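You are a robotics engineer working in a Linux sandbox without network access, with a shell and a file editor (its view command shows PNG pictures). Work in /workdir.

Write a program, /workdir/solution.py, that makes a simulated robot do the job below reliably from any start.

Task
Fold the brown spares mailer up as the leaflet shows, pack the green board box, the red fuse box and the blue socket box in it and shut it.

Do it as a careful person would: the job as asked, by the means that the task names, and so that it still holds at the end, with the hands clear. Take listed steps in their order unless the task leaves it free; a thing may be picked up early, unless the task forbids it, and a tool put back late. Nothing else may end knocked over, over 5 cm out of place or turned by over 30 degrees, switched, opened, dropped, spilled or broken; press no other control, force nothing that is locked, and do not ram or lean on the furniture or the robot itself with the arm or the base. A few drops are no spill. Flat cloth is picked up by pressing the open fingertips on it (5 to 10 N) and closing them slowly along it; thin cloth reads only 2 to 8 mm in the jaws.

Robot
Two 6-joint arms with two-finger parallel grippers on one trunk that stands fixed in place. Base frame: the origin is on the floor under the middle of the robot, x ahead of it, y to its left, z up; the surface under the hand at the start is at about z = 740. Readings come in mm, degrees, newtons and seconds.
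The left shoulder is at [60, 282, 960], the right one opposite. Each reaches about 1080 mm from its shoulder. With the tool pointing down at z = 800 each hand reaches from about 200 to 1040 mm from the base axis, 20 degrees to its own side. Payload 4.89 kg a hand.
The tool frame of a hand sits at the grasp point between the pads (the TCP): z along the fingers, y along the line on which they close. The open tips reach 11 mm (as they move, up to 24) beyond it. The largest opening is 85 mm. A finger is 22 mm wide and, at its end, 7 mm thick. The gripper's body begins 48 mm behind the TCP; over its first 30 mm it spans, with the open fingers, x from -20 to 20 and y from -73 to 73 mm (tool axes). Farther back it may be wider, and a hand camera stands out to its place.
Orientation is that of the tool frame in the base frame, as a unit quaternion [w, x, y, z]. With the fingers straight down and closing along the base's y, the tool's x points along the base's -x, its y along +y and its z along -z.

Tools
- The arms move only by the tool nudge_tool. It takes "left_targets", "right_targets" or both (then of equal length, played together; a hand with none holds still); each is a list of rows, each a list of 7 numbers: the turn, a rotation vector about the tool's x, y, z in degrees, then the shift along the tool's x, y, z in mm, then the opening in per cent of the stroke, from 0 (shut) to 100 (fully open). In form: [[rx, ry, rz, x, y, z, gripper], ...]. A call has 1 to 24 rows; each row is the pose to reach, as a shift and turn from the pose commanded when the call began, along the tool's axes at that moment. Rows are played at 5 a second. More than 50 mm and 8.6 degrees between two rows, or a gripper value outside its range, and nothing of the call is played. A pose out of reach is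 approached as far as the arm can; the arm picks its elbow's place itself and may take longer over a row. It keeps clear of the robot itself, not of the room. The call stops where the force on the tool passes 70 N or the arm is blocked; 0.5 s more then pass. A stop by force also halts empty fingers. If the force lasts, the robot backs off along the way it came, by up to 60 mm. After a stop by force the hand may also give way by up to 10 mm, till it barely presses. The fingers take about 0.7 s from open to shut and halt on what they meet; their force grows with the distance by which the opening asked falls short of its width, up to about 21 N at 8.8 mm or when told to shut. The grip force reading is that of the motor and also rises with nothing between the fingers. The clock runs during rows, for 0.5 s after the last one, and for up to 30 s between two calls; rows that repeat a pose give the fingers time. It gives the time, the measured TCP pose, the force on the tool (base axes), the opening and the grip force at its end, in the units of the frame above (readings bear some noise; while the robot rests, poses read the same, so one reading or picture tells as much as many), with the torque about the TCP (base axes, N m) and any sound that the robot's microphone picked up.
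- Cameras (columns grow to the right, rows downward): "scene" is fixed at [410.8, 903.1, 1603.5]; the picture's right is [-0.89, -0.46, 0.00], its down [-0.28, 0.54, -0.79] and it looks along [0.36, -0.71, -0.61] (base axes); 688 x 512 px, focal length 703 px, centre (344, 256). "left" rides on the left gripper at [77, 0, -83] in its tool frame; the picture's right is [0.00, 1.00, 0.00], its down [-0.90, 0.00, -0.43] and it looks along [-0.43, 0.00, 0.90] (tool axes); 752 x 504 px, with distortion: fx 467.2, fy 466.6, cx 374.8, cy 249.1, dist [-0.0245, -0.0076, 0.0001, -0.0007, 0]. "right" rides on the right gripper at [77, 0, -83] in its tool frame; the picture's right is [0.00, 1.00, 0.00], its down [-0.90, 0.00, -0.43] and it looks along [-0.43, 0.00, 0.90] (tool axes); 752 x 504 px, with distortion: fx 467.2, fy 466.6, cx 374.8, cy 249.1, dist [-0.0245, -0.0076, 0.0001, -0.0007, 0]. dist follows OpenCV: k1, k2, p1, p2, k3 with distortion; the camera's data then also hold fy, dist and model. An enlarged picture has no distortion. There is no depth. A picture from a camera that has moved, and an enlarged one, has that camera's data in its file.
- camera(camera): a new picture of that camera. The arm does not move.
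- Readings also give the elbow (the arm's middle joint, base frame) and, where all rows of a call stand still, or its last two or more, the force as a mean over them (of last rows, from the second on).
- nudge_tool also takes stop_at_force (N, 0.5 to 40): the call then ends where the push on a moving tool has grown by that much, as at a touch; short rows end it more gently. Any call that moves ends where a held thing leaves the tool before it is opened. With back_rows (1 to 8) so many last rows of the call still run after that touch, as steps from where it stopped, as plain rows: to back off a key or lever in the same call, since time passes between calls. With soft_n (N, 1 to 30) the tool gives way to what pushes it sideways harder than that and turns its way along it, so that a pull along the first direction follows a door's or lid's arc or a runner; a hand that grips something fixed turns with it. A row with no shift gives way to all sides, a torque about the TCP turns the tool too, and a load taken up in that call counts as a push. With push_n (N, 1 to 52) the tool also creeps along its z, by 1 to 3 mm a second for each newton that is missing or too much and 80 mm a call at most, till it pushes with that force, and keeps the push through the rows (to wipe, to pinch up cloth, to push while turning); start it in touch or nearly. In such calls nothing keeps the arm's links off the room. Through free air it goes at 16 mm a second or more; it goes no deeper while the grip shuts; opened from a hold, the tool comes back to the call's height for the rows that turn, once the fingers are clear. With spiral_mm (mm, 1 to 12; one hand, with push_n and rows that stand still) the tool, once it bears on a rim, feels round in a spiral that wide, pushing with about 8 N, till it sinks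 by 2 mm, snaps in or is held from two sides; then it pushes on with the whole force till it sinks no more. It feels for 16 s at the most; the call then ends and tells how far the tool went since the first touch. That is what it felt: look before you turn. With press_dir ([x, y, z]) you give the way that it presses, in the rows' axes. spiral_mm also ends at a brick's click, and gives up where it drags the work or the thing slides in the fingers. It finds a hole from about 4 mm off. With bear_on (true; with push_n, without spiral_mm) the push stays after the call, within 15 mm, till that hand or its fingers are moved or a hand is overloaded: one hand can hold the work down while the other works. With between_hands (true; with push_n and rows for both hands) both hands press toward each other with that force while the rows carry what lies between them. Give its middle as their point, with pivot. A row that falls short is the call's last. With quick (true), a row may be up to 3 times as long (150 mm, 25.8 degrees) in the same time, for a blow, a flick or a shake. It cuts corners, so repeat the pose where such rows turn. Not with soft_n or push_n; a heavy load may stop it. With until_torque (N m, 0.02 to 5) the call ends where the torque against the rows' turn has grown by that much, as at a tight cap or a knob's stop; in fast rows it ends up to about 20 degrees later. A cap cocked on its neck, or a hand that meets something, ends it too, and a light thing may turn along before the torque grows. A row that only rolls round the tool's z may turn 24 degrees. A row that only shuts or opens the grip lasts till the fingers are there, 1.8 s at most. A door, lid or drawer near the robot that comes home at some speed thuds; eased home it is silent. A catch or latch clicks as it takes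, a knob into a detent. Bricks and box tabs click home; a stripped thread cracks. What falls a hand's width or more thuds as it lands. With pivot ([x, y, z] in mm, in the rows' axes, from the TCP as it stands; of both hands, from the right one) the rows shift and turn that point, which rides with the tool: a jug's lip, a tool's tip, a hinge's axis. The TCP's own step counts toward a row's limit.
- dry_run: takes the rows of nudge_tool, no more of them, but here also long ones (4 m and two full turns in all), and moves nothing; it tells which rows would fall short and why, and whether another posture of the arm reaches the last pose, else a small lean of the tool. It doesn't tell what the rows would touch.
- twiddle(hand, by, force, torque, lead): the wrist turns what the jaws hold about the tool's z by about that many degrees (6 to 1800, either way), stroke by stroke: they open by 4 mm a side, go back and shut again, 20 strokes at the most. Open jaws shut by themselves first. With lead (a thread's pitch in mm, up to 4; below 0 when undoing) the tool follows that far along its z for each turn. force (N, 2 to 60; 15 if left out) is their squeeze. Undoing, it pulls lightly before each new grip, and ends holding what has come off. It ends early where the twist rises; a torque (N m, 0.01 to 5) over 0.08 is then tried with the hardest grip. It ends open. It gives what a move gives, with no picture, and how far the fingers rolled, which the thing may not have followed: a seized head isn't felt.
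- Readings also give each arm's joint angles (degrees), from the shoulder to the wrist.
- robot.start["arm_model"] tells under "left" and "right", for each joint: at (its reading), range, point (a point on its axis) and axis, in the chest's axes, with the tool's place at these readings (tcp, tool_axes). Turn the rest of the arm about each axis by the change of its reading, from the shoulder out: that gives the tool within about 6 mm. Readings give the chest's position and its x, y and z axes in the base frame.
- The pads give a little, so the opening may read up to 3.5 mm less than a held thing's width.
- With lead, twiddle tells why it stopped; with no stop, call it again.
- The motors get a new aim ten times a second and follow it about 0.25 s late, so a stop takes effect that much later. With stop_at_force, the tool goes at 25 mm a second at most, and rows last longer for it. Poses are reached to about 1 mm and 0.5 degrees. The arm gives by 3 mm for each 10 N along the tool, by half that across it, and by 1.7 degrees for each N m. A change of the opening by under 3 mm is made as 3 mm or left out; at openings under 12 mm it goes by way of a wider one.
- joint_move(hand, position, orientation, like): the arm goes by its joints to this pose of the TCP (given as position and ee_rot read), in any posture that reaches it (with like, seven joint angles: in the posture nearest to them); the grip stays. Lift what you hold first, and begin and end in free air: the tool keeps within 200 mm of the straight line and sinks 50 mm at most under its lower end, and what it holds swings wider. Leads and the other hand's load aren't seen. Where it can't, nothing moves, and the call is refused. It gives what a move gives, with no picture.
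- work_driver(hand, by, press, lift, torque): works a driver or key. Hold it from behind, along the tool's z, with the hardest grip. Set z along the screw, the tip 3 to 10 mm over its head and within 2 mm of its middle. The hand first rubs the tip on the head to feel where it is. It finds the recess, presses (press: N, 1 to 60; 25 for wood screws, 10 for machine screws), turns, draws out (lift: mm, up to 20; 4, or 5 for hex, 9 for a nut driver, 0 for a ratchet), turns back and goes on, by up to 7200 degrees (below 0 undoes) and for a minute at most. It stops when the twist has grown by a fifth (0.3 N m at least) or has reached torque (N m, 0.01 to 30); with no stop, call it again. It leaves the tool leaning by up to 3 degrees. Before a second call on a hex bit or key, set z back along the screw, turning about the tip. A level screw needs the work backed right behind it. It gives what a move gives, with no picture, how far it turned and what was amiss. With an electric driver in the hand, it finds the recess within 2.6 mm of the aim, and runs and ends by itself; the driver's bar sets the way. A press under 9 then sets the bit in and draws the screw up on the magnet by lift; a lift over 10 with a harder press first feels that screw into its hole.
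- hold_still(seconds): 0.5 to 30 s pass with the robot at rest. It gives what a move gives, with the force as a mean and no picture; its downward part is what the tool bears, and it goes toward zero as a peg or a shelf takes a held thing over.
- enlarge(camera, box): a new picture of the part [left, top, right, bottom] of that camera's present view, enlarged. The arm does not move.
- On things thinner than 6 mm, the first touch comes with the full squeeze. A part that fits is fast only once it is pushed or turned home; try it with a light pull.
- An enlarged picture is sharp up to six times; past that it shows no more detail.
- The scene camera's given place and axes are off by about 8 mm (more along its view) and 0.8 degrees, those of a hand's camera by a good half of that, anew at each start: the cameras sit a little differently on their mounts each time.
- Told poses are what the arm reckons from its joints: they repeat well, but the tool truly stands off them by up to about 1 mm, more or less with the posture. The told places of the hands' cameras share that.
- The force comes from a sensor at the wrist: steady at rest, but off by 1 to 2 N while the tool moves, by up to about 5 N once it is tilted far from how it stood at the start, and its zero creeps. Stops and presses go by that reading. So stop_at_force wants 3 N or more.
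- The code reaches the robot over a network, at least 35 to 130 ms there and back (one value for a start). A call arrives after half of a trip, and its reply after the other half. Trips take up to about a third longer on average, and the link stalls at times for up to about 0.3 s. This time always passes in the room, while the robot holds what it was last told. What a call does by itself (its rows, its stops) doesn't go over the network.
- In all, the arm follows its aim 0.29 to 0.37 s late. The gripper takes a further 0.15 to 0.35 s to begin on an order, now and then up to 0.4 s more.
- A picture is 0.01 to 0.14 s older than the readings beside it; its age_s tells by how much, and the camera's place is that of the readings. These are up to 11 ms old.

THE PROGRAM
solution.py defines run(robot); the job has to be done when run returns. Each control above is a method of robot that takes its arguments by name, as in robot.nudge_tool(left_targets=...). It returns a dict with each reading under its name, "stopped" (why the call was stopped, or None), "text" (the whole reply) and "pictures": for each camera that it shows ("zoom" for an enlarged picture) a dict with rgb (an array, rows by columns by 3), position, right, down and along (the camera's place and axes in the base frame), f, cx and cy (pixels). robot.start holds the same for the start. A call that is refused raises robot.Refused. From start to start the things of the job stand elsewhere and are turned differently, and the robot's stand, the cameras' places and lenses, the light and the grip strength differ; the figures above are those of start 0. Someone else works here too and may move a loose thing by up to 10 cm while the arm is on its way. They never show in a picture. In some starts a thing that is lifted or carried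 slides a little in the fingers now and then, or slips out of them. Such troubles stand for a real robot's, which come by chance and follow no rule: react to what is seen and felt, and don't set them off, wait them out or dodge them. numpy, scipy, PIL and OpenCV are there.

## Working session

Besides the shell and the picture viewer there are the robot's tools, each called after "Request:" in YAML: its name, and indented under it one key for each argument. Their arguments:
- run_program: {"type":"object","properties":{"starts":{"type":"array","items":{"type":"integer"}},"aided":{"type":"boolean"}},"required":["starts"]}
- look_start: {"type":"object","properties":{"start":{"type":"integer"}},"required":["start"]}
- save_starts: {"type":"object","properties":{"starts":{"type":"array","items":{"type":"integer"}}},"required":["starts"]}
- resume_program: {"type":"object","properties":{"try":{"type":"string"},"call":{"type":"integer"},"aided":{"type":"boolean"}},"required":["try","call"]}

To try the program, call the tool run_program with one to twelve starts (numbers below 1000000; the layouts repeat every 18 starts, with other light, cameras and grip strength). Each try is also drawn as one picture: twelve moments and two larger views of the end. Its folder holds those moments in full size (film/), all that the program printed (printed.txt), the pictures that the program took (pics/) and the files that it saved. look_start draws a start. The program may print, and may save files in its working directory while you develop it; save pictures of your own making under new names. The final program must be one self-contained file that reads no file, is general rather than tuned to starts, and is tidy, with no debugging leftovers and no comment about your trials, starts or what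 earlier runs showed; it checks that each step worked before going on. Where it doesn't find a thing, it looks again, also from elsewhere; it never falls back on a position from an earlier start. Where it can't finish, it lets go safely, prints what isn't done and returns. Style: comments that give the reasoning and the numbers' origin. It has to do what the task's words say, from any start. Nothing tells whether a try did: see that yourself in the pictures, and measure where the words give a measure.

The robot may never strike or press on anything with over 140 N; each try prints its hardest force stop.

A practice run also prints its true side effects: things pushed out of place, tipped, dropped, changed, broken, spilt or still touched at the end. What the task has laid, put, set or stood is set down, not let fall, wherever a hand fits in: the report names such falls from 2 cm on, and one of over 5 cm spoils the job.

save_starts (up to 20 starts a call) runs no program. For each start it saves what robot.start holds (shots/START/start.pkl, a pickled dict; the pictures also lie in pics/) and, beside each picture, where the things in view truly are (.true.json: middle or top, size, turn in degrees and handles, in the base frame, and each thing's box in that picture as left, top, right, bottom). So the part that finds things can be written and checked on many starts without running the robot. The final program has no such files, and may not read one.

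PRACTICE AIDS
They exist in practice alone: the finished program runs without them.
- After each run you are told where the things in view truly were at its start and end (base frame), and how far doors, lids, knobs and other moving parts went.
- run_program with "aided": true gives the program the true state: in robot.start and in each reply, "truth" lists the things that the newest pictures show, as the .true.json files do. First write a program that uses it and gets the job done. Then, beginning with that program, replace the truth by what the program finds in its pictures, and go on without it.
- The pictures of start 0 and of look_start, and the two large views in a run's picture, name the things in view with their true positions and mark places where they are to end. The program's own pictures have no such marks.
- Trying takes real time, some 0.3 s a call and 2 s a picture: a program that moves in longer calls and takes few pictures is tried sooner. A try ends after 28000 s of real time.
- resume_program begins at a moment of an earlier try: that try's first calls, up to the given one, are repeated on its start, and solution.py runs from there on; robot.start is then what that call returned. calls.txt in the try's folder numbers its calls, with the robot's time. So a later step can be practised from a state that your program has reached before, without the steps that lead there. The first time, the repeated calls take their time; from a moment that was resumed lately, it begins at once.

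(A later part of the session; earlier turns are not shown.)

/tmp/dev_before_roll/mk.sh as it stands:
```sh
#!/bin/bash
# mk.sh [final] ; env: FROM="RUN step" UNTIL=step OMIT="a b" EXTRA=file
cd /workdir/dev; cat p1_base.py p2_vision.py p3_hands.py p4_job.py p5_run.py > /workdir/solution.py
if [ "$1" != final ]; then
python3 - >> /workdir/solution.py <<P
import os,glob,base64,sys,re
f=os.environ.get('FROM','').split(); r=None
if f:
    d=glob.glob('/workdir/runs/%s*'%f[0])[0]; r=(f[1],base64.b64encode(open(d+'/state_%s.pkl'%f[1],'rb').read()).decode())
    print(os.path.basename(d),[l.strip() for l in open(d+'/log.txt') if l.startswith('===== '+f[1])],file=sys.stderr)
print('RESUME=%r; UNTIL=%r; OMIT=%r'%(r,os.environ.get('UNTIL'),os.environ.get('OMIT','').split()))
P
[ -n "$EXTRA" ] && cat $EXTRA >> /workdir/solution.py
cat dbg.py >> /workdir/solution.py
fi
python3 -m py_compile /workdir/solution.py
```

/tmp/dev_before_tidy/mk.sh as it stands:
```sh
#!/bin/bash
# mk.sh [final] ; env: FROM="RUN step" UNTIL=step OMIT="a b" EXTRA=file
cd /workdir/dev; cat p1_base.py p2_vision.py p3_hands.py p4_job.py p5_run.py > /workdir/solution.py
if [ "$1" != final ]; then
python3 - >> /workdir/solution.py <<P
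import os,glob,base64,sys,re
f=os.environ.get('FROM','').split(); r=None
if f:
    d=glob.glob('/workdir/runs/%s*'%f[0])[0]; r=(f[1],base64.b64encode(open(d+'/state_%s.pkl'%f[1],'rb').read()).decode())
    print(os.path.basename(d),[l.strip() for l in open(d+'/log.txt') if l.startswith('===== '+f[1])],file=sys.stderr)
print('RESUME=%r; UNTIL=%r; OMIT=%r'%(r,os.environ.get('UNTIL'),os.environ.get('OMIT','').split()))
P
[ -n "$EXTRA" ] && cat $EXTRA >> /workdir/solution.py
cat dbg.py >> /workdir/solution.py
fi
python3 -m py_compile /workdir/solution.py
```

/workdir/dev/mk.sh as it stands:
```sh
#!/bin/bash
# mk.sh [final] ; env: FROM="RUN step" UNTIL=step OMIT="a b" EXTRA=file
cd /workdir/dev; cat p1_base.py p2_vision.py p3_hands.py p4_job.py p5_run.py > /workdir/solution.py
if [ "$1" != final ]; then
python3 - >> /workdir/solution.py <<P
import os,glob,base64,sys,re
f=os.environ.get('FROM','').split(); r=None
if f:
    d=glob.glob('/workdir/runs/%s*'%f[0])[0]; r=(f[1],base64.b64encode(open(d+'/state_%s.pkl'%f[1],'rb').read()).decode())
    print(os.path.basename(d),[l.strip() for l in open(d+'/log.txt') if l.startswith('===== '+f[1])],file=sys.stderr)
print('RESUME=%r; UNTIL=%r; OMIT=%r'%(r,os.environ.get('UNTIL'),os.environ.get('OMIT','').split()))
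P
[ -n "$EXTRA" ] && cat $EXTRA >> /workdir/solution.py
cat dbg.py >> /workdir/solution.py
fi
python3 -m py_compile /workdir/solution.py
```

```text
truly, at the end (base frame, mm): brown spares mailer left wall top middle [707.0, 95.0, 803.0], turned to 81.0 degrees (shut 90.0, open 0.0); brown spares mailer right wall top middle [708.0, -86.0, 803.0], turned to 81.1 degrees (shut 90.0, open 0.0); brown spares mailer left lid wing middle [708.0, 84.0, 778.0], turned to 97.0 degrees (shut 90.0, open 0.0); brown spares mailer right lid wing middle [709.0, -75.0, 778.0], turned to 97.9 degrees (shut 90.0, open 0.0); brown spares mailer left outer wall middle [707.0, 98.0, 772.0], turned to 89.6 degrees (shut 90.0, open 0.0); brown spares mailer right outer wall middle [708.0, -89.0, 772.0], turned to 89.6 degrees (shut 90.0, open 0.0); brown spares mailer left inner wall middle [707.0, 91.0, 774.0], turned to 98.3 degrees (shut 90.0, open 0.0); brown spares mailer right inner wall middle [708.0, -82.0, 774.0], turned to 98.2 degrees (shut 90.0, open 0.0); brown spares mailer lid middle [708.0, 4.0, 800.0], turned to 91.3 degrees (shut 90.0, open 0.0); brown spares mailer front wall middle [653.0, 4.0, 772.0], turned to 89.3 degrees (shut 90.0, open 0.0); brown spares mailer tuck flap middle [656.0, 4.0, 771.0], turned to 88.2 degrees (shut 90.0, open 0.0); brown spares mailer back wall middle [761.0, 4.0, 772.0], turned to 91.1 degrees (shut 90.0, open 0.0)
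truly, parts that move: brown spares mailer left inner wall turns from 90 (shut) to 0 (open) degrees: -0 at the start, -0 to 109 on the way, 98.3 at the end; brown spares mailer left back ear turns from 90 (shut) to 0 (open) degrees: 0 at the start, -1.2 to 141.9 on the way, 89.5 at the end; brown spares mailer left wall top turns from 90 (shut) to 0 (open) degrees: -0 at the start, -0 to 98.9 on the way, 81 at the end; brown spares mailer left outer wall turns from 90 (shut) to 0 (open) degrees: -0 at the start, -0 to 90.3 on the way, 89.6 at the end; brown spares mailer left lid wing turns from 90 (shut) to 0 (open) degrees: 0 at the start, 0 to 163.7 on the way, 97 at the end; brown spares mailer left front ear turns from 90 (shut) to 0 (open) degrees: -0 at the start, -0 to 153.4 on the way, 89.5 at the end; brown spares mailer back wall turns from 90 (shut) to 0 (open) degrees: -0 at the start, -0.4 to 91.1 on the way, 91.1 at the end; brown spares mailer lid turns from 90 (shut) to 0 (open) degrees: -0 at the start, -0.6 to 91.4 on the way, 91.3 at the end
The mailer is folded, packed and shut.

start 206: the program ran to its end; ended at 706 s after 314 calls; force stops 0; side effects: none; picture: runs/057_start206/film.png
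truly, at the start (base frame, mm): brown spares mailer middle [763.0, 98.0, 741.0], turned -99.0 degrees; green board box middle [911.0, 307.0, 748.0], turned 147.0 degrees; brown spares mailer inside top [767.0, 97.0, 743.0], turned -99.0 degrees; red fuse box middle [989.0, -91.0, 748.0], turned 147.0 degrees; blue socket box middle [1018.0, -252.0, 748.0], turned -13.0 degrees; brown spares mailer left front ear middle [699.0, 223.0, 741.0], turned to -0.0 degrees (shut 90.0, open 0.0); brown spares mailer left inner wall middle [793.0, 287.0, 741.0], turned to 0.0 degrees (shut 90.0, open 0.0); brown spares mailer left wall top middle [788.0, 254.0, 741.0], turned to 0.0 degrees (shut 90.0, open 0.0); brown spares mailer left outer wall middle [782.0, 221.0, 741.0], turned to -0.0 degrees (shut 90.0, open 0.0); brown spares mailer right front ear middle [663.0, -1.0, 741.0], turned to -0.0 degrees (shut 90.0, open 0.0); brown spares mailer right inner wall middle [733.0, -91.0, 741.0], turned to 0.0 degrees (shut 90.0, open 0.0); brown spares mailer front wall middle [680.0, 111.0, 741.0], turned to 0.0 degrees (shut 90.0, open 0.0); brown spares mailer right wall top middle [738.0, -58.0, 741.0], turned to 0.0 degrees (shut 90.0, open 0.0); brown spares mailer left back ear middle [863.0, 197.0, 741.0], turned to 0.0 degrees (shut 90.0, open 0.0); brown spares mailer right outer wall middle [743.0, -24.0, 741.0], turned to -0.0 degrees (shut 90.0, open 0.0); brown spares mailer back wall middle [846.0, 85.0, 741.0], turned to -0.0 degrees (shut 90.0, open 0.0)
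truly, at the end (base frame, mm): brown spares mailer left wall top middle [659.0, 93.0, 803.0], turned to 80.8 degrees (shut 90.0, open 0.0); brown spares mailer right wall top middle [658.0, -87.0, 803.0], turned to 81.1 degrees (shut 90.0, open 0.0); brown spares mailer left lid wing middle [660.0, 82.0, 778.0], turned to 97.3 degrees (shut 90.0, open 0.0); brown spares mailer left outer wall middle [659.0, 96.0, 772.0], turned to 89.6 degrees (shut 90.0, open 0.0); brown spares mailer left inner wall middle [659.0, 89.0, 774.0], turned to 98.5 degrees (shut 90.0, open 0.0); brown spares mailer right lid wing middle [659.0, -76.0, 778.0], turned to 97.4 degrees (shut 90.0, open 0.0); brown spares mailer right outer wall middle [658.0, -91.0, 772.0], turned to 89.6 degrees (shut 90.0, open 0.0); brown spares mailer right inner wall middle [658.0, -84.0, 774.0], turned to 98.1 degrees (shut 90.0, open 0.0); brown spares mailer lid middle [659.0, 3.0, 800.0], turned to 91.3 degrees (shut 90.0, open 0.0); brown spares mailer front wall middle [604.0, 3.0, 772.0], turned to 89.2 degrees (shut 90.0, open 0.0); brown spares mailer tuck flap middle [607.0, 3.0, 771.0], turned to 88.3 degrees (shut 90.0, open 0.0); brown spares mailer back wall middle [712.0, 2.0, 772.0], turned to 91.2 degrees (shut 90.0, open 0.0)
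truly, parts that move: brown spares mailer left front ear turns from 90 (shut) to 0 (open) degrees: -0 at the start, -0 to 151 on the way, 89.5 at the end; brown spares mailer left inner wall turns from 90 (shut) to 0 (open) degrees: 0 at the start, 0 to 109.6 on the way, 98.5 at the end; brown spares mailer left wall top turns from 90 (shut) to 0 (open) degrees: 0 at the start, 0 to 91.3 on the way, 80.8 at the end; brown spares mailer left outer wall turns from 90 (shut) to 0 (open) degrees: -0 at the start, -0 to 90.3 on the way, 89.6 at the end; brown spares mailer right front ear turns from 90 (shut) to 0 (open) degrees: -0 at the start, -0 to 152.8 on the way, 89.5 at the end; brown spares mailer right inner wall turns from 90 (shut) to 0 (open) degrees: 0 at the start, 0 to 110 on the way, 98.1 at the end; brown spares mailer front wall turns from 90 (shut) to 0 (open) degrees: 0 at the start, -0.2 to 133.2 on the way, 89.2 at the end; brown spares mailer right wall top turns from 90 (shut) to 0 (open) degrees: 0 at the start, -0.5 to 99.6 on the way, 81.1 at the end
The mailer is folded, packed and shut.

start 207: the program ran to its end; ended at 665 s after 276 calls; force stops 0; side effects: none; picture: runs/057_start207/film.png
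truly, at the start (base frame, mm): brown spares mailer middle [675.0, 4.0, 741.0], turned -85.0 degrees; green board box middle [927.0, 263.0, 748.0], turned 43.0 degrees; brown spares mailer inside top [679.0, 4.0, 743.0], turned -85.0 degrees; red fuse box middle [874.0, -230.0, 748.0], turned 3.0 degrees; blue socket box middle [783.0, -346.0, 748.0], turned 179.0 degrees; brown spares mailer left inner wall middle [660.0, 194.0, 741.0], turned to 0.0 degrees (shut 90.0, open 0.0); brown spares mailer left front ear middle [583.0, 111.0, 741.0], turned to -0.0 degrees (shut 90.0, open 0.0); brown spares mailer left wall top middle [662.0, 161.0, 741.0], turned to 0.0 degrees (shut 90.0, open 0.0); brown spares mailer left outer wall middle [665.0, 127.0, 741.0], turned to -0.0 degrees (shut 90.0, open 0.0); brown spares mailer left back ear middle [749.0, 124.0, 741.0], turned to 0.0 degrees (shut 90.0, open 0.0); brown spares mailer front wall middle [591.0, -3.0, 741.0], turned to -0.0 degrees (shut 90.0, open 0.0); brown spares mailer right inner wall middle [690.0, -187.0, 741.0], turned to 0.0 degrees (shut 90.0, open 0.0); brown spares mailer back wall middle [759.0, 10.0, 741.0], turned to -0.0 degrees (shut 90.0, open 0.0); brown spares mailer left lid wing middle [834.0, 121.0, 741.0], turned to 0.0 degrees (shut 90.0, open 0.0); brown spares mailer right wall top middle [687.0, -154.0, 741.0], turned to 0.0 degrees (shut 90.0, open 0.0); brown spares mailer right outer wall middle [684.0, -120.0, 741.0], turned to -0.0 degrees (shut 90.0, open 0.0)
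truly, at the end (base frame, mm): brown spares mailer left wall top middle [658.0, 90.0, 803.0], turned to 81.2 degrees (shut 90.0, open 0.0); brown spares mailer right wall top middle [660.0, -91.0, 803.0], turned to 80.8 degrees (shut 90.0, open 0.0); brown spares mailer left lid wing middle [659.0, 79.0, 778.0], turned to 97.5 degrees (shut 90.0, open 0.0); brown spares mailer left outer wall middle [658.0, 93.0, 772.0], turned to 89.6 degrees (shut 90.0, open 0.0); brown spares mailer right lid wing middle [661.0, -80.0, 778.0], turned to 96.9 degrees (shut 90.0, open 0.0); brown spares mailer left inner wall middle [658.0, 86.0, 774.0], turned to 98.1 degrees (shut 90.0, open 0.0); brown spares mailer right outer wall middle [660.0, -94.0, 772.0], turned to 89.6 degrees (shut 90.0, open 0.0); brown spares mailer right inner wall middle [660.0, -87.0, 774.0], turned to 98.5 degrees (shut 90.0, open 0.0); brown spares mailer lid middle [659.0, -1.0, 800.0], turned to 91.3 degrees (shut 90.0, open 0.0); brown spares mailer front wall middle [604.0, -1.0, 772.0], turned to 89.2 degrees (shut 90.0, open 0.0); brown spares mailer tuck flap middle [607.0, -1.0, 771.0], turned to 88.2 degrees (shut 90.0, open 0.0); brown spares mailer back wall middle [712.0, 0.0, 772.0], turned to 91.1 degrees (shut 90.0, open 0.0)
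truly, parts that move: brown spares mailer left inner wall turns from 90 (shut) to 0 (open) degrees: 0 at the start, -0.1 to 108.6 on the way, 98.1 at the end; brown spares mailer left front ear turns from 90 (shut) to 0 (open) degrees: -0 at the start, -0.1 to 152.7 on the way, 89.5 at the end; brown spares mailer left wall top turns from 90 (shut) to 0 (open) degrees: 0 at the start, 0 to 99.5 on the way, 81.2 at the end; brown spares mailer left outer wall turns from 90 (shut) to 0 (open) degrees: -0 at the start, -0 to 90.4 on the way, 89.6 at the end; brown spares mailer left back ear turns from 90 (shut) to 0 (open) degrees: 0 at the start, -1.2 to 146.3 on the way, 89.5 at the end; brown spares mailer front wall turns from 90 (shut) to 0 (open) degrees: -0 at the start, -0.2 to 134.2 on the way, 89.2 at the end; brown spares mailer right inner wall turns from 90 (shut) to 0 (open) degrees: 0 at the start, 0 to 109.2 on the way, 98.5 at the end; brown spares mailer back wall turns from 90 (shut) to 0 (open) degrees: -0 at the start, -0.4 to 91.3 on the way, 91.1 at the end
The mailer is folded, packed and shut.

start 208: the program ran to its end; ended at 654 s after 281 calls; force stops 0; side effects: none; picture: runs/057_start208/film.png
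truly, at the start (base frame, mm): brown spares mailer middle [762.0, -92.0, 741.0], turned -98.0 degrees; green board box middle [920.0, 238.0, 748.0], turned 76.0 degrees; brown spares mailer inside top [766.0, -93.0, 743.0], turned -98.0 degrees; red fuse box middle [923.0, -313.0, 748.0], turned -18.0 degrees; blue socket box middle [1046.0, -281.0, 748.0], turned -49.0 degrees; brown spares mailer left front ear middle [696.0, 32.0, 741.0], turned to -0.0 degrees (shut 90.0, open 0.0); brown spares mailer right inner wall middle [735.0, -281.0, 741.0], turned to 0.0 degrees (shut 90.0, open 0.0); brown spares mailer right front ear middle [664.0, -193.0, 741.0], turned to -0.0 degrees (shut 90.0, open 0.0); brown spares mailer right wall top middle [740.0, -249.0, 741.0], turned to 0.0 degrees (shut 90.0, open 0.0); brown spares mailer front wall middle [678.0, -80.0, 741.0], turned to 0.0 degrees (shut 90.0, open 0.0); brown spares mailer right outer wall middle [744.0, -215.0, 741.0], turned to -0.0 degrees (shut 90.0, open 0.0); brown spares mailer left inner wall middle [789.0, 97.0, 741.0], turned to 0.0 degrees (shut 90.0, open 0.0); brown spares mailer left wall top middle [784.0, 64.0, 741.0], turned to 0.0 degrees (shut 90.0, open 0.0); brown spares mailer left outer wall middle [779.0, 31.0, 741.0], turned to -0.0 degrees (shut 90.0, open 0.0); brown spares mailer right back ear middle [828.0, -217.0, 741.0], turned to 0.0 degrees (shut 90.0, open 0.0); brown spares mailer left back ear middle [860.0, 9.0, 741.0], turned to 0.0 degrees (shut 90.0, open 0.0)
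truly, at the end (base frame, mm): brown spares mailer right wall top middle [707.0, -90.0, 803.0], turned to 80.6 degrees (shut 90.0, open 0.0); brown spares mailer left wall top middle [707.0, 91.0, 803.0], turned to 81.7 degrees (shut 90.0, open 0.0); brown spares mailer left lid wing middle [708.0, 80.0, 778.0], turned to 96.2 degrees (shut 90.0, open 0.0); brown spares mailer right lid wing middle [708.0, -78.0, 778.0], turned to 98.2 degrees (shut 90.0, open 0.0); brown spares mailer right outer wall middle [707.0, -93.0, 772.0], turned to 89.6 degrees (shut 90.0, open 0.0); brown spares mailer left outer wall middle [707.0, 94.0, 772.0], turned to 89.6 degrees (shut 90.0, open 0.0); brown spares mailer right inner wall middle [707.0, -86.0, 774.0], turned to 98.7 degrees (shut 90.0, open 0.0); brown spares mailer left inner wall middle [707.0, 87.0, 774.0], turned to 97.5 degrees (shut 90.0, open 0.0); brown spares mailer lid middle [707.0, 0.0, 800.0], turned to 91.3 degrees (shut 90.0, open 0.0); brown spares mailer front wall middle [652.0, 0.0, 772.0], turned to 89.2 degrees (shut 90.0, open 0.0); brown spares mailer tuck flap middle [655.0, 0.0, 771.0], turned to 88.3 degrees (shut 90.0, open 0.0); brown spares mailer back wall middle [760.0, 0.0, 772.0], turned to 91.2 degrees (shut 90.0, open 0.0)
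truly, parts that move: brown spares mailer left front ear turns from 90 (shut) to 0 (open) degrees: -0 at the start, -0 to 151 on the way, 89.5 at the end; brown spares mailer right inner wall turns from 90 (shut) to 0 (open) degrees: 0 at the start, 0 to 109 on the way, 98.7 at the end; brown spares mailer right front ear turns from 90 (shut) to 0 (open) degrees: -0 at the start, -0 to 152.5 on the way, 89.5 at the end; brown spares mailer right wall top turns from 90 (shut) to 0 (open) degrees: 0 at the start, 0 to 99.5 on the way, 80.6 at the end; brown spares mailer front wall turns from 90 (shut) to 0 (open) degrees: 0 at the start, -0.3 to 133.3 on the way, 89.2 at the end; brown spares mailer right outer wall turns from 90 (shut) to 0 (open) degrees: -0 at the start, -0 to 90.3 on the way, 89.6 at the end; brown spares mailer left inner wall turns from 90 (shut) to 0 (open) degrees: 0 at the start, 0 to 109.1 on the way, 97.5 at the end; brown spares mailer left wall top turns from 90 (shut) to 0 (open) degrees: 0 at the start, -0.8 to 99.7 on the way, 81.7 at the end
The mailer is folded, packed and shut.

start 211: the program ran to its end; ended at 800 s after 343 calls; force stops 0; side effects: wj spare board broken; wj spare fuses broken; wj spare socket broken; picture: runs/057_start211/film.png
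truly, at the start (base frame, mm): brown spares mailer middle [822.0, 150.0, 741.0], turned 69.0 degrees; green board box middle [1046.0, 227.0, 748.0], turned -34.0 degrees; brown spares mailer inside top [818.0, 151.0, 743.0], turned 69.0 degrees; red fuse box middle [726.0, -243.0, 748.0], turned -25.0 degrees; blue socket box middle [707.0, -130.0, 748.0], turned -26.0 degrees; brown spares mailer tuck flap middle [592.0, 240.0, 741.0], turned to -0.0 degrees (shut 90.0, open 0.0); brown spares mailer lid middle [666.0, 211.0, 741.0], turned to -0.0 degrees (shut 90.0, open 0.0); brown spares mailer right lid wing middle [704.0, 308.0, 741.0], turned to 0.0 degrees (shut 90.0, open 0.0); brown spares mailer left lid wing middle [628.0, 114.0, 741.0], turned to 0.0 degrees (shut 90.0, open 0.0); brown spares mailer back wall middle [743.0, 181.0, 741.0], turned to -0.0 degrees (shut 90.0, open 0.0); brown spares mailer right back ear middle [786.0, 286.0, 741.0], turned to 0.0 degrees (shut 90.0, open 0.0); brown spares mailer left back ear middle [703.0, 74.0, 741.0], turned to 0.0 degrees (shut 90.0, open 0.0); brown spares mailer right outer wall middle [867.0, 265.0, 741.0], turned to -0.0 degrees (shut 90.0, open 0.0); brown spares mailer left outer wall middle [777.0, 34.0, 741.0], turned to -0.0 degrees (shut 90.0, open 0.0); brown spares mailer right wall top middle [879.0, 297.0, 741.0], turned to 0.0 degrees (shut 90.0, open 0.0); brown spares mailer left wall top middle [765.0, 3.0, 741.0], turned to 0.0 degrees (shut 90.0, open 0.0)
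truly, at the end (base frame, mm): brown spares mailer right wall top middle [650.0, -37.0, 803.0], turned to 80.3 degrees (shut 90.0, open 0.0); brown spares mailer left wall top middle [651.0, 143.0, 803.0], turned to 81.9 degrees (shut 90.0, open 0.0); brown spares mailer right lid wing middle [651.0, -26.0, 778.0], turned to 96.9 degrees (shut 90.0, open 0.0); brown spares mailer right outer wall middle [650.0, -40.0, 772.0], turned to 89.6 degrees (shut 90.0, open 0.0); brown spares mailer left lid wing middle [652.0, 132.0, 778.0], turned to 97.3 degrees (shut 90.0, open 0.0); brown spares mailer right inner wall middle [650.0, -33.0, 774.0], turned to 98.9 degrees (shut 90.0, open 0.0); brown spares mailer left outer wall middle [651.0, 147.0, 772.0], turned to 89.6 degrees (shut 90.0, open 0.0); brown spares mailer left inner wall middle [651.0, 140.0, 773.0], turned to 97.4 degrees (shut 90.0, open 0.0); brown spares mailer lid middle [651.0, 53.0, 800.0], turned to 91.3 degrees (shut 90.0, open 0.0); brown spares mailer back wall middle [704.0, 53.0, 772.0], turned to 91.2 degrees (shut 90.0, open 0.0); brown spares mailer front wall middle [596.0, 54.0, 772.0], turned to 89.2 degrees (shut 90.0, open 0.0); brown spares mailer tuck flap middle [599.0, 54.0, 771.0], turned to 88.3 degrees (shut 90.0, open 0.0)
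truly, parts that move: brown spares mailer tuck flap turns from 90 (shut) to 0 (open) degrees: -0 at the start, -0 to 114.3 on the way, 88.3 at the end; brown spares mailer lid turns from 90 (shut) to 0 (open) degrees: -0 at the start, -0.9 to 91.3 on the way, 91.3 at the end; brown spares mailer right lid wing turns from 90 (shut) to 0 (open) degrees: 0 at the start, 0 to 162.8 on the way, 96.9 at the end; brown spares mailer left lid wing turns from 90 (shut) to 0 (open) degrees: 0 at the start, 0 to 164.1 on the way, 97.3 at the end; brown spares mailer back wall turns from 90 (shut) to 0 (open) degrees: -0 at the start, -0.4 to 91.3 on the way, 91.2 at the end; brown spares mailer right back ear turns from 90 (shut) to 0 (open) degrees: 0 at the start, -1.2 to 140.6 on the way, 89.5 at the end; brown spares mailer left back ear turns from 90 (shut) to 0 (open) degrees: 0 at the start, -5.5 to 146.3 on the way, 89.5 at the end; brown spares mailer right outer wall turns from 90 (shut) to 0 (open) degrees: -0 at the start, -0.2 to 90.4 on the way, 89.6 at the end
The mailer is folded, packed and shut.
```

```bash
cd /workdir; ls runs/057_start211 runs/057_start211/film; head -c 1500 runs/057_start211/calls.txt; echo; cat runs/057_start211/printed.txt; cat dev/dbg.py
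```

```text
runs/057_start211:
calls.txt
film
film.png
pics
printed.txt
solution.py

runs/057_start211/film:
00_0s.png
01_27s.png
02_64s.png
03_92s.png
04_124s.png
05_182s.png
06_230s.png
07_339s.png
08_426s.png
09_538s.png
10_743s.png
11_800s.png
1 1.4 s nudge_tool
2 1.5 s camera
3 1.6 s camera
4 6.6 s nudge_tool
5 6.6 s camera
6 6.8 s camera
7 8.9 s nudge_tool
8 8.9 s camera
9 9.0 s camera
10 15.2 s nudge_tool
11 15.2 s camera
12 15.3 s camera
13 15.7 s dry_run
14 15.8 s dry_run
15 16.3 s dry_run
16 18.3 s nudge_tool
17 21.8 s nudge_tool
18 21.8 s camera
19 23.0 s nudge_tool
20 25.1 s nudge_tool
21 27.2 s nudge_tool
22 30.7 s nudge_tool
23 33.5 s nudge_tool
24 36.0 s nudge_tool
25 38.6 s nudge_tool
26 39.7 s nudge_tool
27 44.2 s nudge_tool
28 46.9 s nudge_tool
29 46.9 s camera
30 49.7 s nudge_tool
31 51.0 s nudge_tool
32 56.5 s nudge_tool
33 58.6 s nudge_tool
34 64.2 s nudge_tool
35 69.6 s nudge_tool
36 75.1 s nudge_tool
37 76.6 s nudge_tool
38 78.1 s nudge_tool
39 79.1 s nudge_tool
40 83.2 s nudge_tool
41 87.3 s nudge_tool
42 87.3 s camera
43 87.4 s camera
44 91.8 s nudge_tool
45 95.0 s nudge_tool
46 97.6 s nudge_tool
47 97.7 s camera
48 100.1 s nudge_tool
49 101.5 s nudge_tool
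50 107.0 s nudge_tool
51 108.8 s nudge_tool
52 111.0 s nudge_tool
53 112.0 s nudge_tool
54 115.3 s nudge_tool
55 119.4 s nudge_tool
56 119.5 s camera
57 119.5 s camera
58 123.9 s nudge_tool
59 127.4 s nudge_tool
60 130.1 s nudge_tool
61 130.2 s camera
62 132.6 s nudge_tool
63 133.7 s nudge_tool
64 139.2 s nudge_tool
65 140.2 s nudge_tool
66 143.3 s nudge_tool
67 147.4 s nudge_tool
68 147.5 s camera
69 147.5 s camera
70 151.8 s nudge_tool
71 155.3 s nudge_tool
72 157.9 s nudge_tool
73 158.0 s camera
74 160.4 s nudge_tool
75 161.5 s nudge_tool

The mailer is folded, packed and shut.


# ======================= practice harness
import pickle, base64, time, sys, traceback
np.set_printoptions(precision=1, suppress=True, linewidth=250)
LOG = open('log.txt', 'w')
def log(*a): print(*a, file=LOG, flush=True)
G = dict(job=None, n=0, T={}, live=set(), scene=None)
def short(n): return ''.join(w[0] for w in n.split()) if ' ' in n else n
def tstate():
    T = G['T']; job = G['job']; m = T.get('brown spares mailer')
    if not m: return ''
    o = ''
    if job and job.box and 'brown spares mailer' in G['live']:
        c = job.box.local(m['centre']); o = 'M %.0f %.0f %.0f y%.1f t%.0f|' % (*c, wrap(m['yaw'] - job.box.yaw), m['tilt'])
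    A = {n: t['now'] for n, t in sorted(T.items()) if 'now' in t and n in G['live']}; old = G.setdefault('A', {})
    ch = {n: a for n, a in A.items() if abs(a - old.get(n, 0)) > 1.9}; old.update(ch)
    for it in ITEMS:
        t = T.get(it.name)
        if t and it.name in G['live'] and job and job.box:
            if np.linalg.norm(np.subtract(t['centre'], old.setdefault(it.name, t['centre']))) > 1.5:
                old[it.name] = t['centre']; o += ' %s(%d %d %d y%d t%d) ' % (it.name[0].upper(), *job.box.local(t['centre']), wrap(t['yaw'] - job.box.yaw, 180), t['tilt'])
    return o + ' '.join('%s=%.0f' % (short(n), a) for n, a in ch.items())
class Proxy:
    def __init__(s, r): s._r = r; s.start = r.start; s.Refused = r.Refused; s.note(r.start)
    def note(s, r, add=False):
        t = r.get('truth')
        if t:
            if not add: G['live'] = set()
            for x in t:
                n = x['name'].replace('brown spares mailer ', ''); G['T'][n] = x; G['live'].add(n)
    def __getattr__(s, name):
        f = getattr(s._r, name)
        def call(**kw):
            G['n'] += 1
            r = f(**kw); s.note(r, add=(name == 'camera' and G.get('last') == 'camera')); G['last'] = name
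            fr = sys._getframe(1)
            while fr.f_back and fr.f_code.co_name in ('move', 'wait', 'view', 'views', 'swing', 'reaches', 'carry', '<listcomp>'): fr = fr.f_back
            tag = '%3d %s:%d' % (G['n'], fr.f_code.co_name[:12], fr.f_lineno)
            job = G['job']
            if name in ('nudge_tool', 'hold_still') and job:
                B = job.box or ROBOT; o = ''
                for h in HAND.values():
                    if name == 'hold_still' or h + '_targets' in kw or np.linalg.norm(r[h + '_wrist_force']) > 4:
                        q = r[h + '_ee_rot']; R = Rotation.from_quat([*q[1:], q[0]]).as_matrix(); w = r[h + '_grip_width']
                        o += '|%s %d %d %d F%d %d %d w%.0f' % (h[0], *np.round(B.local(np.array(r[h + '_position']) + R[:, 2] * tip_reach(min(max(w, 0), 85)))), *np.round(np.array(r[h + '_wrist_force']) @ B.axes), w)
                extra = [l[:170] for l in r['text'].split('\n') if 'heard' in l or 'short' in l or 'reach' in l]
                log(tag, o, '|', tstate(), *(['STOP', r['stopped'][:70]] if r['stopped'] else []), *extra)
            elif name == 'dry_run': log(tag, 'DRY', r.get('every row is in reach'), r['text'][:260].replace('\n', ' '))
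            elif name == 'camera':
                G.setdefault('pics', []).append((G['n'], kw['camera'], job and {s_: job.hands.pose(s_).width for s_ in SIDES}, r.get('truth')))
            return r
        return call
_find_mailer, _find_item, _edge = find_mailer, find_item, find_bench_edge
def find_mailer(views, angles, guess=None, loose=(), mounts=(), **kw):
    t0 = time.time(); box, a, fit = _find_mailer(views, angles, guess, loose, mounts, **kw); m = G['T'].get('brown spares mailer')
    o = 'SEE fit %.2f' % fit
    if box:
        o += ' at %.0f %.0f %.1f' % (box.x, box.y, box.yaw)
        if m: o += ' err %s %.1f' % (box.local(m['centre'])[:2], wrap(m['yaw'] - box.yaw))
        o += ' ' + ' '.join('%s=%.0f' % (n, a[n]) for n in loose)
    if mounts: o += ' mounts %s %s' % tuple(mounts)
    log(o, '|', tstate().split('|')[-1], 't%.1f' % (time.time() - t0)); return box, a, fit
_flap = flap_angle
def flap_angle(views, frame, angles, name):
    a = _flap(views, frame, angles, name); n = name if name == 'lid' else '%s %s' % (HAND[name[1]], name[0].replace('wing', 'lid wing'))
    log('FLAP', n, a, G['T'].get(n, {}).get('now'), n in G['live']); return a
def find_item(views, item, *a, **kw):
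    g = _find_item(views, item, *a, **kw); t = G['T'].get(item.name)
    log('ITEM', item.name, g and '%.0f %.0f %.0f' % (g.x, g.y, g.yaw), t and (('err %s %.0f' % (g.local(t['centre']), wrap(t['yaw'] - g.yaw, 180)) if g else t['centre']), 'tilt', t['tilt'], item.name in G['live']))
    return g
def find_bench_edge(*a):
    e = _edge(*a); f = e[0] if isinstance(e, tuple) else e
    log('EDGE', f and '%.1f %.1f %.2f' % (f.x, f.y, f.yaw), e[1:] if isinstance(e, tuple) else ''); return e
def shot(half=230):
    job = G['job']; rb = job.hands.robot
    if not G['scene']: G['scene'] = rb.camera(camera='scene')['pictures']['scene']
    c = G['scene']; P = job.box.world((0, 30, 50)) - c['position']; z = P @ c['along']
    u, v, r = c['cx'] + c['f'] * (P @ c['right']) / z, c['cy'] + c['f'] * (P @ c['down']) / z, half * c['f'] / z
    rb.enlarge(camera='scene', box=[int(b) for b in (max(0, u - r), max(0, v - r * .74), min(688, u + r), min(512, v + r * .74))])
SKIP = ('hands', 'move')
def freeze(job):
    def enc(v):
        if isinstance(v, Frame): return ('F', v.x, v.y, v.yaw)
        if isinstance(v, Item): return ('I', ITEMS.index(v))
        if isinstance(v, Pose): return ('P', v.tcp, v.axes, v.width)
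        if isinstance(v, dict): return ('D', [(enc(k), enc(x)) for k, x in v.items()])
        if isinstance(v, list): return ('L', [enc(x) for x in v])
        return ('V', v)
    return pickle.dumps(enc(dict({k: v for k, v in vars(job).items() if k not in SKIP}, aims=job.hands.aims, mounts=job.hands.mounts, n=G['n'])))
def thaw(job, blob):
    def dec(v):
        k = v[0]
        return Frame(*v[1:]) if k == 'F' else ITEMS[v[1]] if k == 'I' else Pose(*v[1:]) if k == 'P' else {dec(a): dec(b) for a, b in v[1]} if k == 'D' else [dec(x) for x in v[1]] if k == 'L' else v[1]
    d = dec(pickle.loads(blob)); job.hands.aims = d.pop('aims'); job.hands.mounts = d.pop('mounts'); G['n'] = d.pop('n'); vars(job).update(d)
_Job, _run = Job, run
STEPS = ['survey', 'clear_bench', 'place_blank', 'raise_walls', 'turn_ears_in', 'lock_sides', 'pack', 'turn_wings_in', 'shut']
class Job(_Job):
    def __init__(s, robot):
        super().__init__(robot); G['job'] = s
        if RESUME: thaw(s, base64.b64decode(RESUME[1]))
def _wrap(name):
    f = getattr(_Job, name)
    def g(s, **kw):
        if kw: return f(s, **kw)
        if RESUME and STEPS.index(name) < STEPS.index(RESUME[0]): return
        if UNTIL and STEPS.index(name) > STEPS.index(UNTIL): return
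        if name in OMIT: return
        log('=====', name, 'after call', G['n']); open('state_%s.pkl' % name, 'wb').write(freeze(s))
        try: f(s)
        except Exception as e:
            log('FAILED', name, repr(e)); log(traceback.format_exc()[-900:]) if not isinstance(e, (GiveUp, Blocked)) else None
            if s.box: shot()
            raise
    return g
for _n in STEPS:
    if hasattr(_Job, _n): setattr(Job, _n, _wrap(_n))
def run(robot):
    try: _run(Proxy(robot))
    finally: pickle.dump(G.get('pics'), open('pics.pkl', 'wb')); log('END', G['n'])
```

View /workdir/runs/057_start211/film.png

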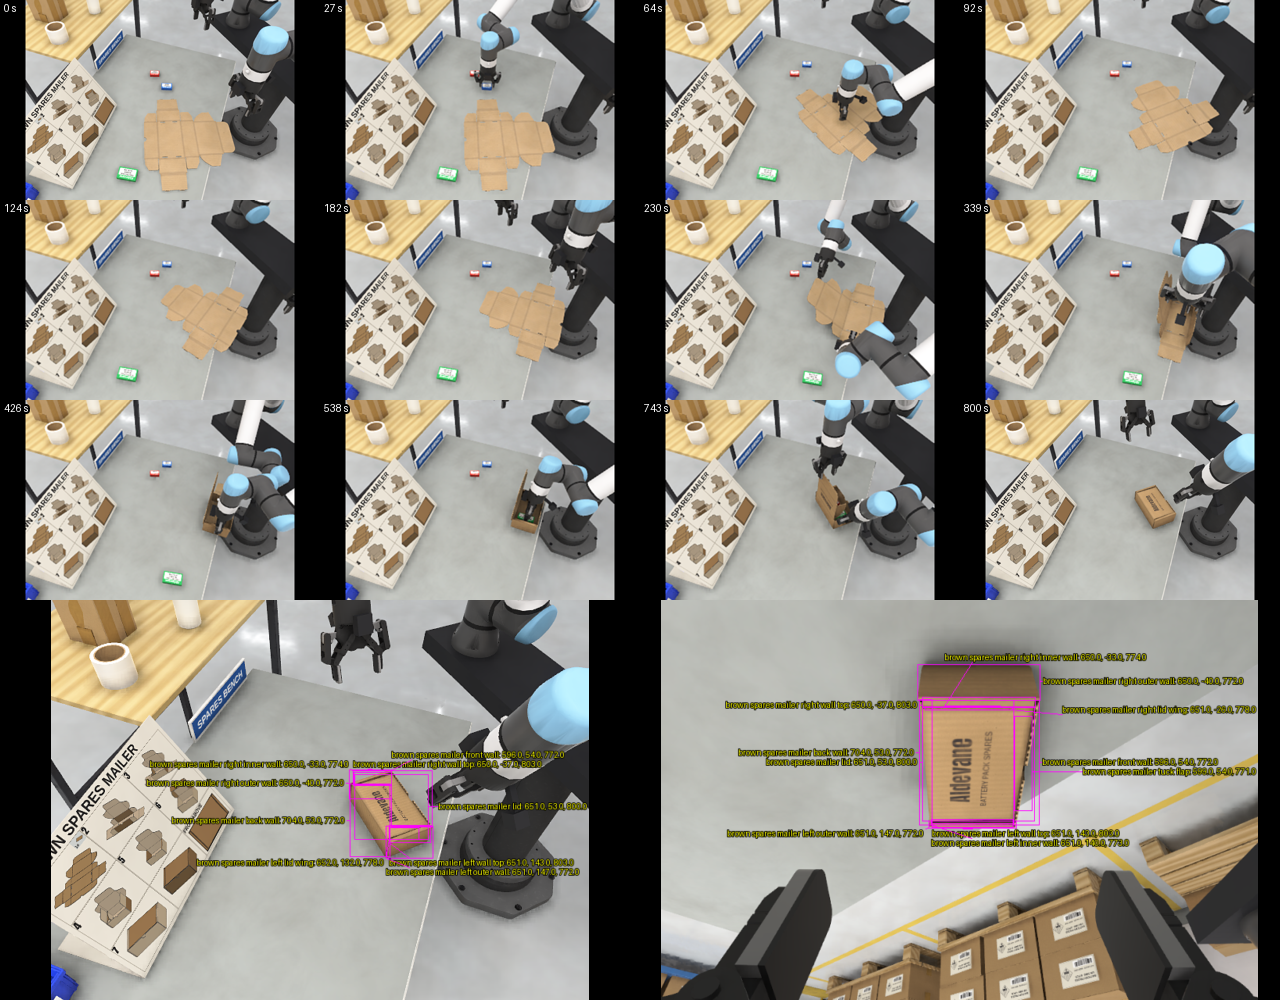

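```bash
cd /workdir; python3 - <<'P'
s=open('dev/dbg.py').read()
s=s.replace("o += '|%s %d %d %d F%d %d %d w%.0f' % (h[0],", "o += '|%s %d %d %d F%d %d %d w%.1f g%.1f' % (h[0],").replace("@ B.axes), w)\n","@ B.axes), w, r[h + '_finger_force'])\n")
open('dev/dbg.py','w').write(s)
P
grep -n "g%.1f" dev/dbg.py | cut -c1-200; UNTIL=clear_bench dev/mk.sh; grep -l -i "broken" runs/*/printed.txt | head; grep -h "finger_force" -r runs/*/log.txt | head -5
```

```text
46:                        o += '|%s %d %d %d F%d %d %d w%.1f g%.1f' % (h[0], *np.round(B.local(np.array(r[h + '_position']) + R[:, 2] * tip_reach(min(max(w, 0), 85)))), *np.round(np.array(r[h + '_wri
```

Request:
run_program:
  starts: [211,13,31]
  aided: true

```text
start 211: the program ran to its end; ended at 38 s after 25 calls; force stops 0; side effects: none; picture: runs/058_start211/film.png
truly, at the start (base frame, mm): brown spares mailer middle [822.0, 150.0, 741.0], turned 69.0 degrees; green board box middle [1046.0, 227.0, 748.0], turned -34.0 degrees; brown spares mailer inside top [818.0, 151.0, 743.0], turned 69.0 degrees; red fuse box middle [726.0, -243.0, 748.0], turned -25.0 degrees; blue socket box middle [707.0, -130.0, 748.0], turned -26.0 degrees; brown spares mailer tuck flap middle [592.0, 240.0, 741.0], turned to -0.0 degrees (shut 90.0, open 0.0); brown spares mailer lid middle [666.0, 211.0, 741.0], turned to -0.0 degrees (shut 90.0, open 0.0); brown spares mailer right lid wing middle [704.0, 308.0, 741.0], turned to 0.0 degrees (shut 90.0, open 0.0); brown spares mailer left lid wing middle [628.0, 114.0, 741.0], turned to 0.0 degrees (shut 90.0, open 0.0); brown spares mailer back wall middle [743.0, 181.0, 741.0], turned to -0.0 degrees (shut 90.0, open 0.0); brown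 spares mailer right back ear middle [786.0, 286.0, 741.0], turned to 0.0 degrees (shut 90.0, open 0.0); brown spares mailer left back ear middle [703.0, 74.0, 741.0], turned to 0.0 degrees (shut 90.0, open 0.0); brown spares mailer right outer wall middle [867.0, 265.0, 741.0], turned to -0.0 degrees (shut 90.0, open 0.0); brown spares mailer left outer wall middle [777.0, 34.0, 741.0], turned to -0.0 degrees (shut 90.0, open 0.0); brown spares mailer right wall top middle [879.0, 297.0, 741.0], turned to 0.0 degrees (shut 90.0, open 0.0); brown spares mailer left wall top middle [765.0, 3.0, 741.0], turned to 0.0 degrees (shut 90.0, open 0.0)
truly, at the end (base frame, mm): brown spares mailer middle [822.0, 150.0, 741.0], turned 69.0 degrees; green board box middle [1046.0, 227.0, 748.0], turned -34.0 degrees; brown spares mailer inside top [818.0, 151.0, 743.0], turned 69.0 degrees; red fuse box middle [726.0, -243.0, 748.0], turned -25.0 degrees; blue socket box middle [623.0, -277.0, 748.0], turned -27.0 degrees; brown spares mailer tuck flap middle [592.0, 240.0, 741.0], turned to -0.0 degrees (shut 90.0, open 0.0); brown spares mailer right lid wing middle [704.0, 308.0, 741.0], turned to 0.0 degrees (shut 90.0, open 0.0); brown spares mailer lid middle [666.0, 211.0, 741.0], turned to -0.0 degrees (shut 90.0, open 0.0); brown spares mailer right back ear middle [786.0, 286.0, 741.0], turned to 0.0 degrees (shut 90.0, open 0.0); brown spares mailer left lid wing middle [628.0, 114.0, 741.0], turned to 0.0 degrees (shut 90.0, open 0.0); brown spares mailer back wall middle [743.0, 181.0, 741.0], turned to -0.0 degrees (shut 90.0, open 0.0)
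truly, parts that move: brown spares mailer tuck flap turns from 90 (shut) to 0 (open) degrees: -0 at the start, -0 to -0 on the way, -0 at the end; brown spares mailer lid turns from 90 (shut) to 0 (open) degrees: -0 at the start, -0 to -0 on the way, -0 at the end; brown spares mailer right lid wing turns from 90 (shut) to 0 (open) degrees: 0 at the start, 0 to 0 on the way, 0 at the end; brown spares mailer left lid wing turns from 90 (shut) to 0 (open) degrees: 0 at the start, 0 to 0 on the way, 0 at the end; brown spares mailer back wall turns from 90 (shut) to 0 (open) degrees: -0 at the start, -0 to -0 on the way, -0 at the end; brown spares mailer right back ear turns from 90 (shut) to 0 (open) degrees: 0 at the start, 0 to 0 on the way, 0 at the end; brown spares mailer left back ear turns from 90 (shut) to 0 (open) degrees: 0 at the start, 0 to 0 on the way, 0 at the end; brown spares mailer right outer wall turns from 90 (shut) to 0 (open) degrees: -0 at the start, -0 to -0 on the way, -0 at the end
The mailer is folded, packed and shut.

start 13: the program ran to its end; ended at 39 s after 25 calls; force stops 0; side effects: none; picture: runs/058_start13/film.png
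truly, at the start (base frame, mm): brown spares mailer middle [822.0, 150.0, 741.0], turned 69.0 degrees; green board box middle [1046.0, 227.0, 748.0], turned -34.0 degrees; brown spares mailer inside top [818.0, 151.0, 743.0], turned 69.0 degrees; red fuse box middle [726.0, -243.0, 748.0], turned -25.0 degrees; blue socket box middle [707.0, -130.0, 748.0], turned -26.0 degrees; brown spares mailer tuck flap middle [592.0, 240.0, 741.0], turned to -0.0 degrees (shut 90.0, open 0.0); brown spares mailer right lid wing middle [704.0, 308.0, 741.0], turned to 0.0 degrees (shut 90.0, open 0.0); brown spares mailer lid middle [666.0, 211.0, 741.0], turned to -0.0 degrees (shut 90.0, open 0.0); brown spares mailer right back ear middle [786.0, 286.0, 741.0], turned to 0.0 degrees (shut 90.0, open 0.0); brown spares mailer back wall middle [743.0, 181.0, 741.0], turned to -0.0 degrees (shut 90.0, open 0.0); brown spares mailer left lid wing middle [628.0, 114.0, 741.0], turned to 0.0 degrees (shut 90.0, open 0.0); brown spares mailer right outer wall middle [867.0, 265.0, 741.0], turned to -0.0 degrees (shut 90.0, open 0.0); brown spares mailer right wall top middle [879.0, 297.0, 741.0], turned to 0.0 degrees (shut 90.0, open 0.0); brown spares mailer left back ear middle [703.0, 74.0, 741.0], turned to 0.0 degrees (shut 90.0, open 0.0); brown spares mailer right inner wall middle [892.0, 328.0, 741.0], turned to 0.0 degrees (shut 90.0, open 0.0); brown spares mailer left inner wall middle [753.0, -28.0, 741.0], turned to 0.0 degrees (shut 90.0, open 0.0)
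truly, at the end (base frame, mm): brown spares mailer middle [822.0, 150.0, 741.0], turned 69.0 degrees; green board box middle [1046.0, 227.0, 748.0], turned -34.0 degrees; brown spares mailer inside top [818.0, 151.0, 743.0], turned 69.0 degrees; red fuse box middle [726.0, -243.0, 748.0], turned -25.0 degrees; blue socket box middle [632.0, -283.0, 748.0], turned -26.0 degrees; brown spares mailer tuck flap middle [592.0, 240.0, 741.0], turned to -0.0 degrees (shut 90.0, open 0.0); brown spares mailer right lid wing middle [704.0, 308.0, 741.0], turned to 0.0 degrees (shut 90.0, open 0.0); brown spares mailer lid middle [666.0, 211.0, 741.0], turned to -0.0 degrees (shut 90.0, open 0.0); brown spares mailer right back ear middle [786.0, 286.0, 741.0], turned to 0.0 degrees (shut 90.0, open 0.0); brown spares mailer left lid wing middle [628.0, 114.0, 741.0], turned to 0.0 degrees (shut 90.0, open 0.0); brown spares mailer back wall middle [743.0, 181.0, 741.0], turned to -0.0 degrees (shut 90.0, open 0.0)
truly, parts that move: brown spares mailer tuck flap turns from 90 (shut) to 0 (open) degrees: -0 at the start, -0 to -0 on the way, -0 at the end; brown spares mailer right lid wing turns from 90 (shut) to 0 (open) degrees: 0 at the start, 0 to 0 on the way, 0 at the end; brown spares mailer lid turns from 90 (shut) to 0 (open) degrees: -0 at the start, -0 to -0 on the way, -0 at the end; brown spares mailer right back ear turns from 90 (shut) to 0 (open) degrees: 0 at the start, 0 to 0 on the way, 0 at the end; brown spares mailer back wall turns from 90 (shut) to 0 (open) degrees: -0 at the start, -0 to -0 on the way, -0 at the end; brown spares mailer left lid wing turns from 90 (shut) to 0 (open) degrees: 0 at the start, 0 to 0 on the way, 0 at the end; brown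 spares mailer right outer wall turns from 90 (shut) to 0 (open) degrees: -0 at the start, -0 to -0 on the way, -0 at the end; brown spares mailer right wall top turns from 90 (shut) to 0 (open) degrees: 0 at the start, 0 to 0 on the way, 0 at the end
The mailer is folded, packed and shut.

start 31: the program ran to its end; ended at 40 s after 25 calls; force stops 0; side effects: none; picture: runs/058_start31/film.png
truly, at the start (base frame, mm): brown spares mailer middle [822.0, 150.0, 741.0], turned 69.0 degrees; green board box middle [1046.0, 227.0, 748.0], turned -34.0 degrees; brown spares mailer inside top [818.0, 152.0, 743.0], turned 69.0 degrees; red fuse box middle [726.0, -243.0, 748.0], turned -25.0 degrees; blue socket box middle [707.0, -130.0, 748.0], turned -26.0 degrees; brown spares mailer tuck flap middle [592.0, 240.0, 741.0], turned to -0.0 degrees (shut 90.0, open 0.0); brown spares mailer lid middle [666.0, 211.0, 741.0], turned to -0.0 degrees (shut 90.0, open 0.0); brown spares mailer right lid wing middle [704.0, 308.0, 741.0], turned to 0.0 degrees (shut 90.0, open 0.0); brown spares mailer left lid wing middle [628.0, 114.0, 741.0], turned to 0.0 degrees (shut 90.0, open 0.0); brown spares mailer left inner wall middle [753.0, -28.0, 741.0], turned to 0.0 degrees (shut 90.0, open 0.0); brown spares mailer back wall middle [743.0, 181.0, 741.0], turned to -0.0 degrees (shut 90.0, open 0.0); brown spares mailer right back ear middle [786.0, 286.0, 741.0], turned to 0.0 degrees (shut 90.0, open 0.0); brown spares mailer left wall top middle [765.0, 3.0, 741.0], turned to 0.0 degrees (shut 90.0, open 0.0); brown spares mailer left back ear middle [703.0, 74.0, 741.0], turned to 0.0 degrees (shut 90.0, open 0.0); brown spares mailer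 left outer wall middle [777.0, 35.0, 741.0], turned to -0.0 degrees (shut 90.0, open 0.0); brown spares mailer left front ear middle [858.0, 14.0, 741.0], turned to -0.0 degrees (shut 90.0, open 0.0)
truly, at the end (base frame, mm): brown spares mailer middle [822.0, 150.0, 741.0], turned 69.0 degrees; green board box middle [1046.0, 227.0, 748.0], turned -34.0 degrees; brown spares mailer inside top [818.0, 152.0, 743.0], turned 69.0 degrees; red fuse box middle [726.0, -243.0, 748.0], turned -25.0 degrees; blue socket box middle [638.0, -278.0, 748.0], turned -27.0 degrees; brown spares mailer tuck flap middle [592.0, 240.0, 741.0], turned to -0.0 degrees (shut 90.0, open 0.0); brown spares mailer right lid wing middle [704.0, 308.0, 741.0], turned to 0.0 degrees (shut 90.0, open 0.0); brown spares mailer lid middle [666.0, 211.0, 741.0], turned to -0.0 degrees (shut 90.0, open 0.0); brown spares mailer right back ear middle [786.0, 286.0, 741.0], turned to 0.0 degrees (shut 90.0, open 0.0); brown spares mailer left lid wing middle [628.0, 114.0, 741.0], turned to 0.0 degrees (shut 90.0, open 0.0); brown spares mailer back wall middle [743.0, 181.0, 741.0], turned to -0.0 degrees (shut 90.0, open 0.0)
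truly, parts that move: brown spares mailer tuck flap turns from 90 (shut) to 0 (open) degrees: -0 at the start, -0 to -0 on the way, -0 at the end; brown spares mailer lid turns from 90 (shut) to 0 (open) degrees: -0 at the start, -0 to -0 on the way, -0 at the end; brown spares mailer right lid wing turns from 90 (shut) to 0 (open) degrees: 0 at the start, 0 to 0 on the way, 0 at the end; brown spares mailer left lid wing turns from 90 (shut) to 0 (open) degrees: 0 at the start, 0 to 0 on the way, 0 at the end; brown spares mailer left inner wall turns from 90 (shut) to 0 (open) degrees: 0 at the start, 0 to 0 on the way, 0 at the end; brown spares mailer back wall turns from 90 (shut) to 0 (open) degrees: -0 at the start, -0 to -0 on the way, -0 at the end; brown spares mailer right back ear turns from 90 (shut) to 0 (open) degrees: 0 at the start, 0 to 0 on the way, 0 at the end; brown spares mailer left wall top turns from 90 (shut) to 0 (open) degrees: 0 at the start, 0 to 0 on the way, 0 at the end
The mailer is folded, packed and shut.
```

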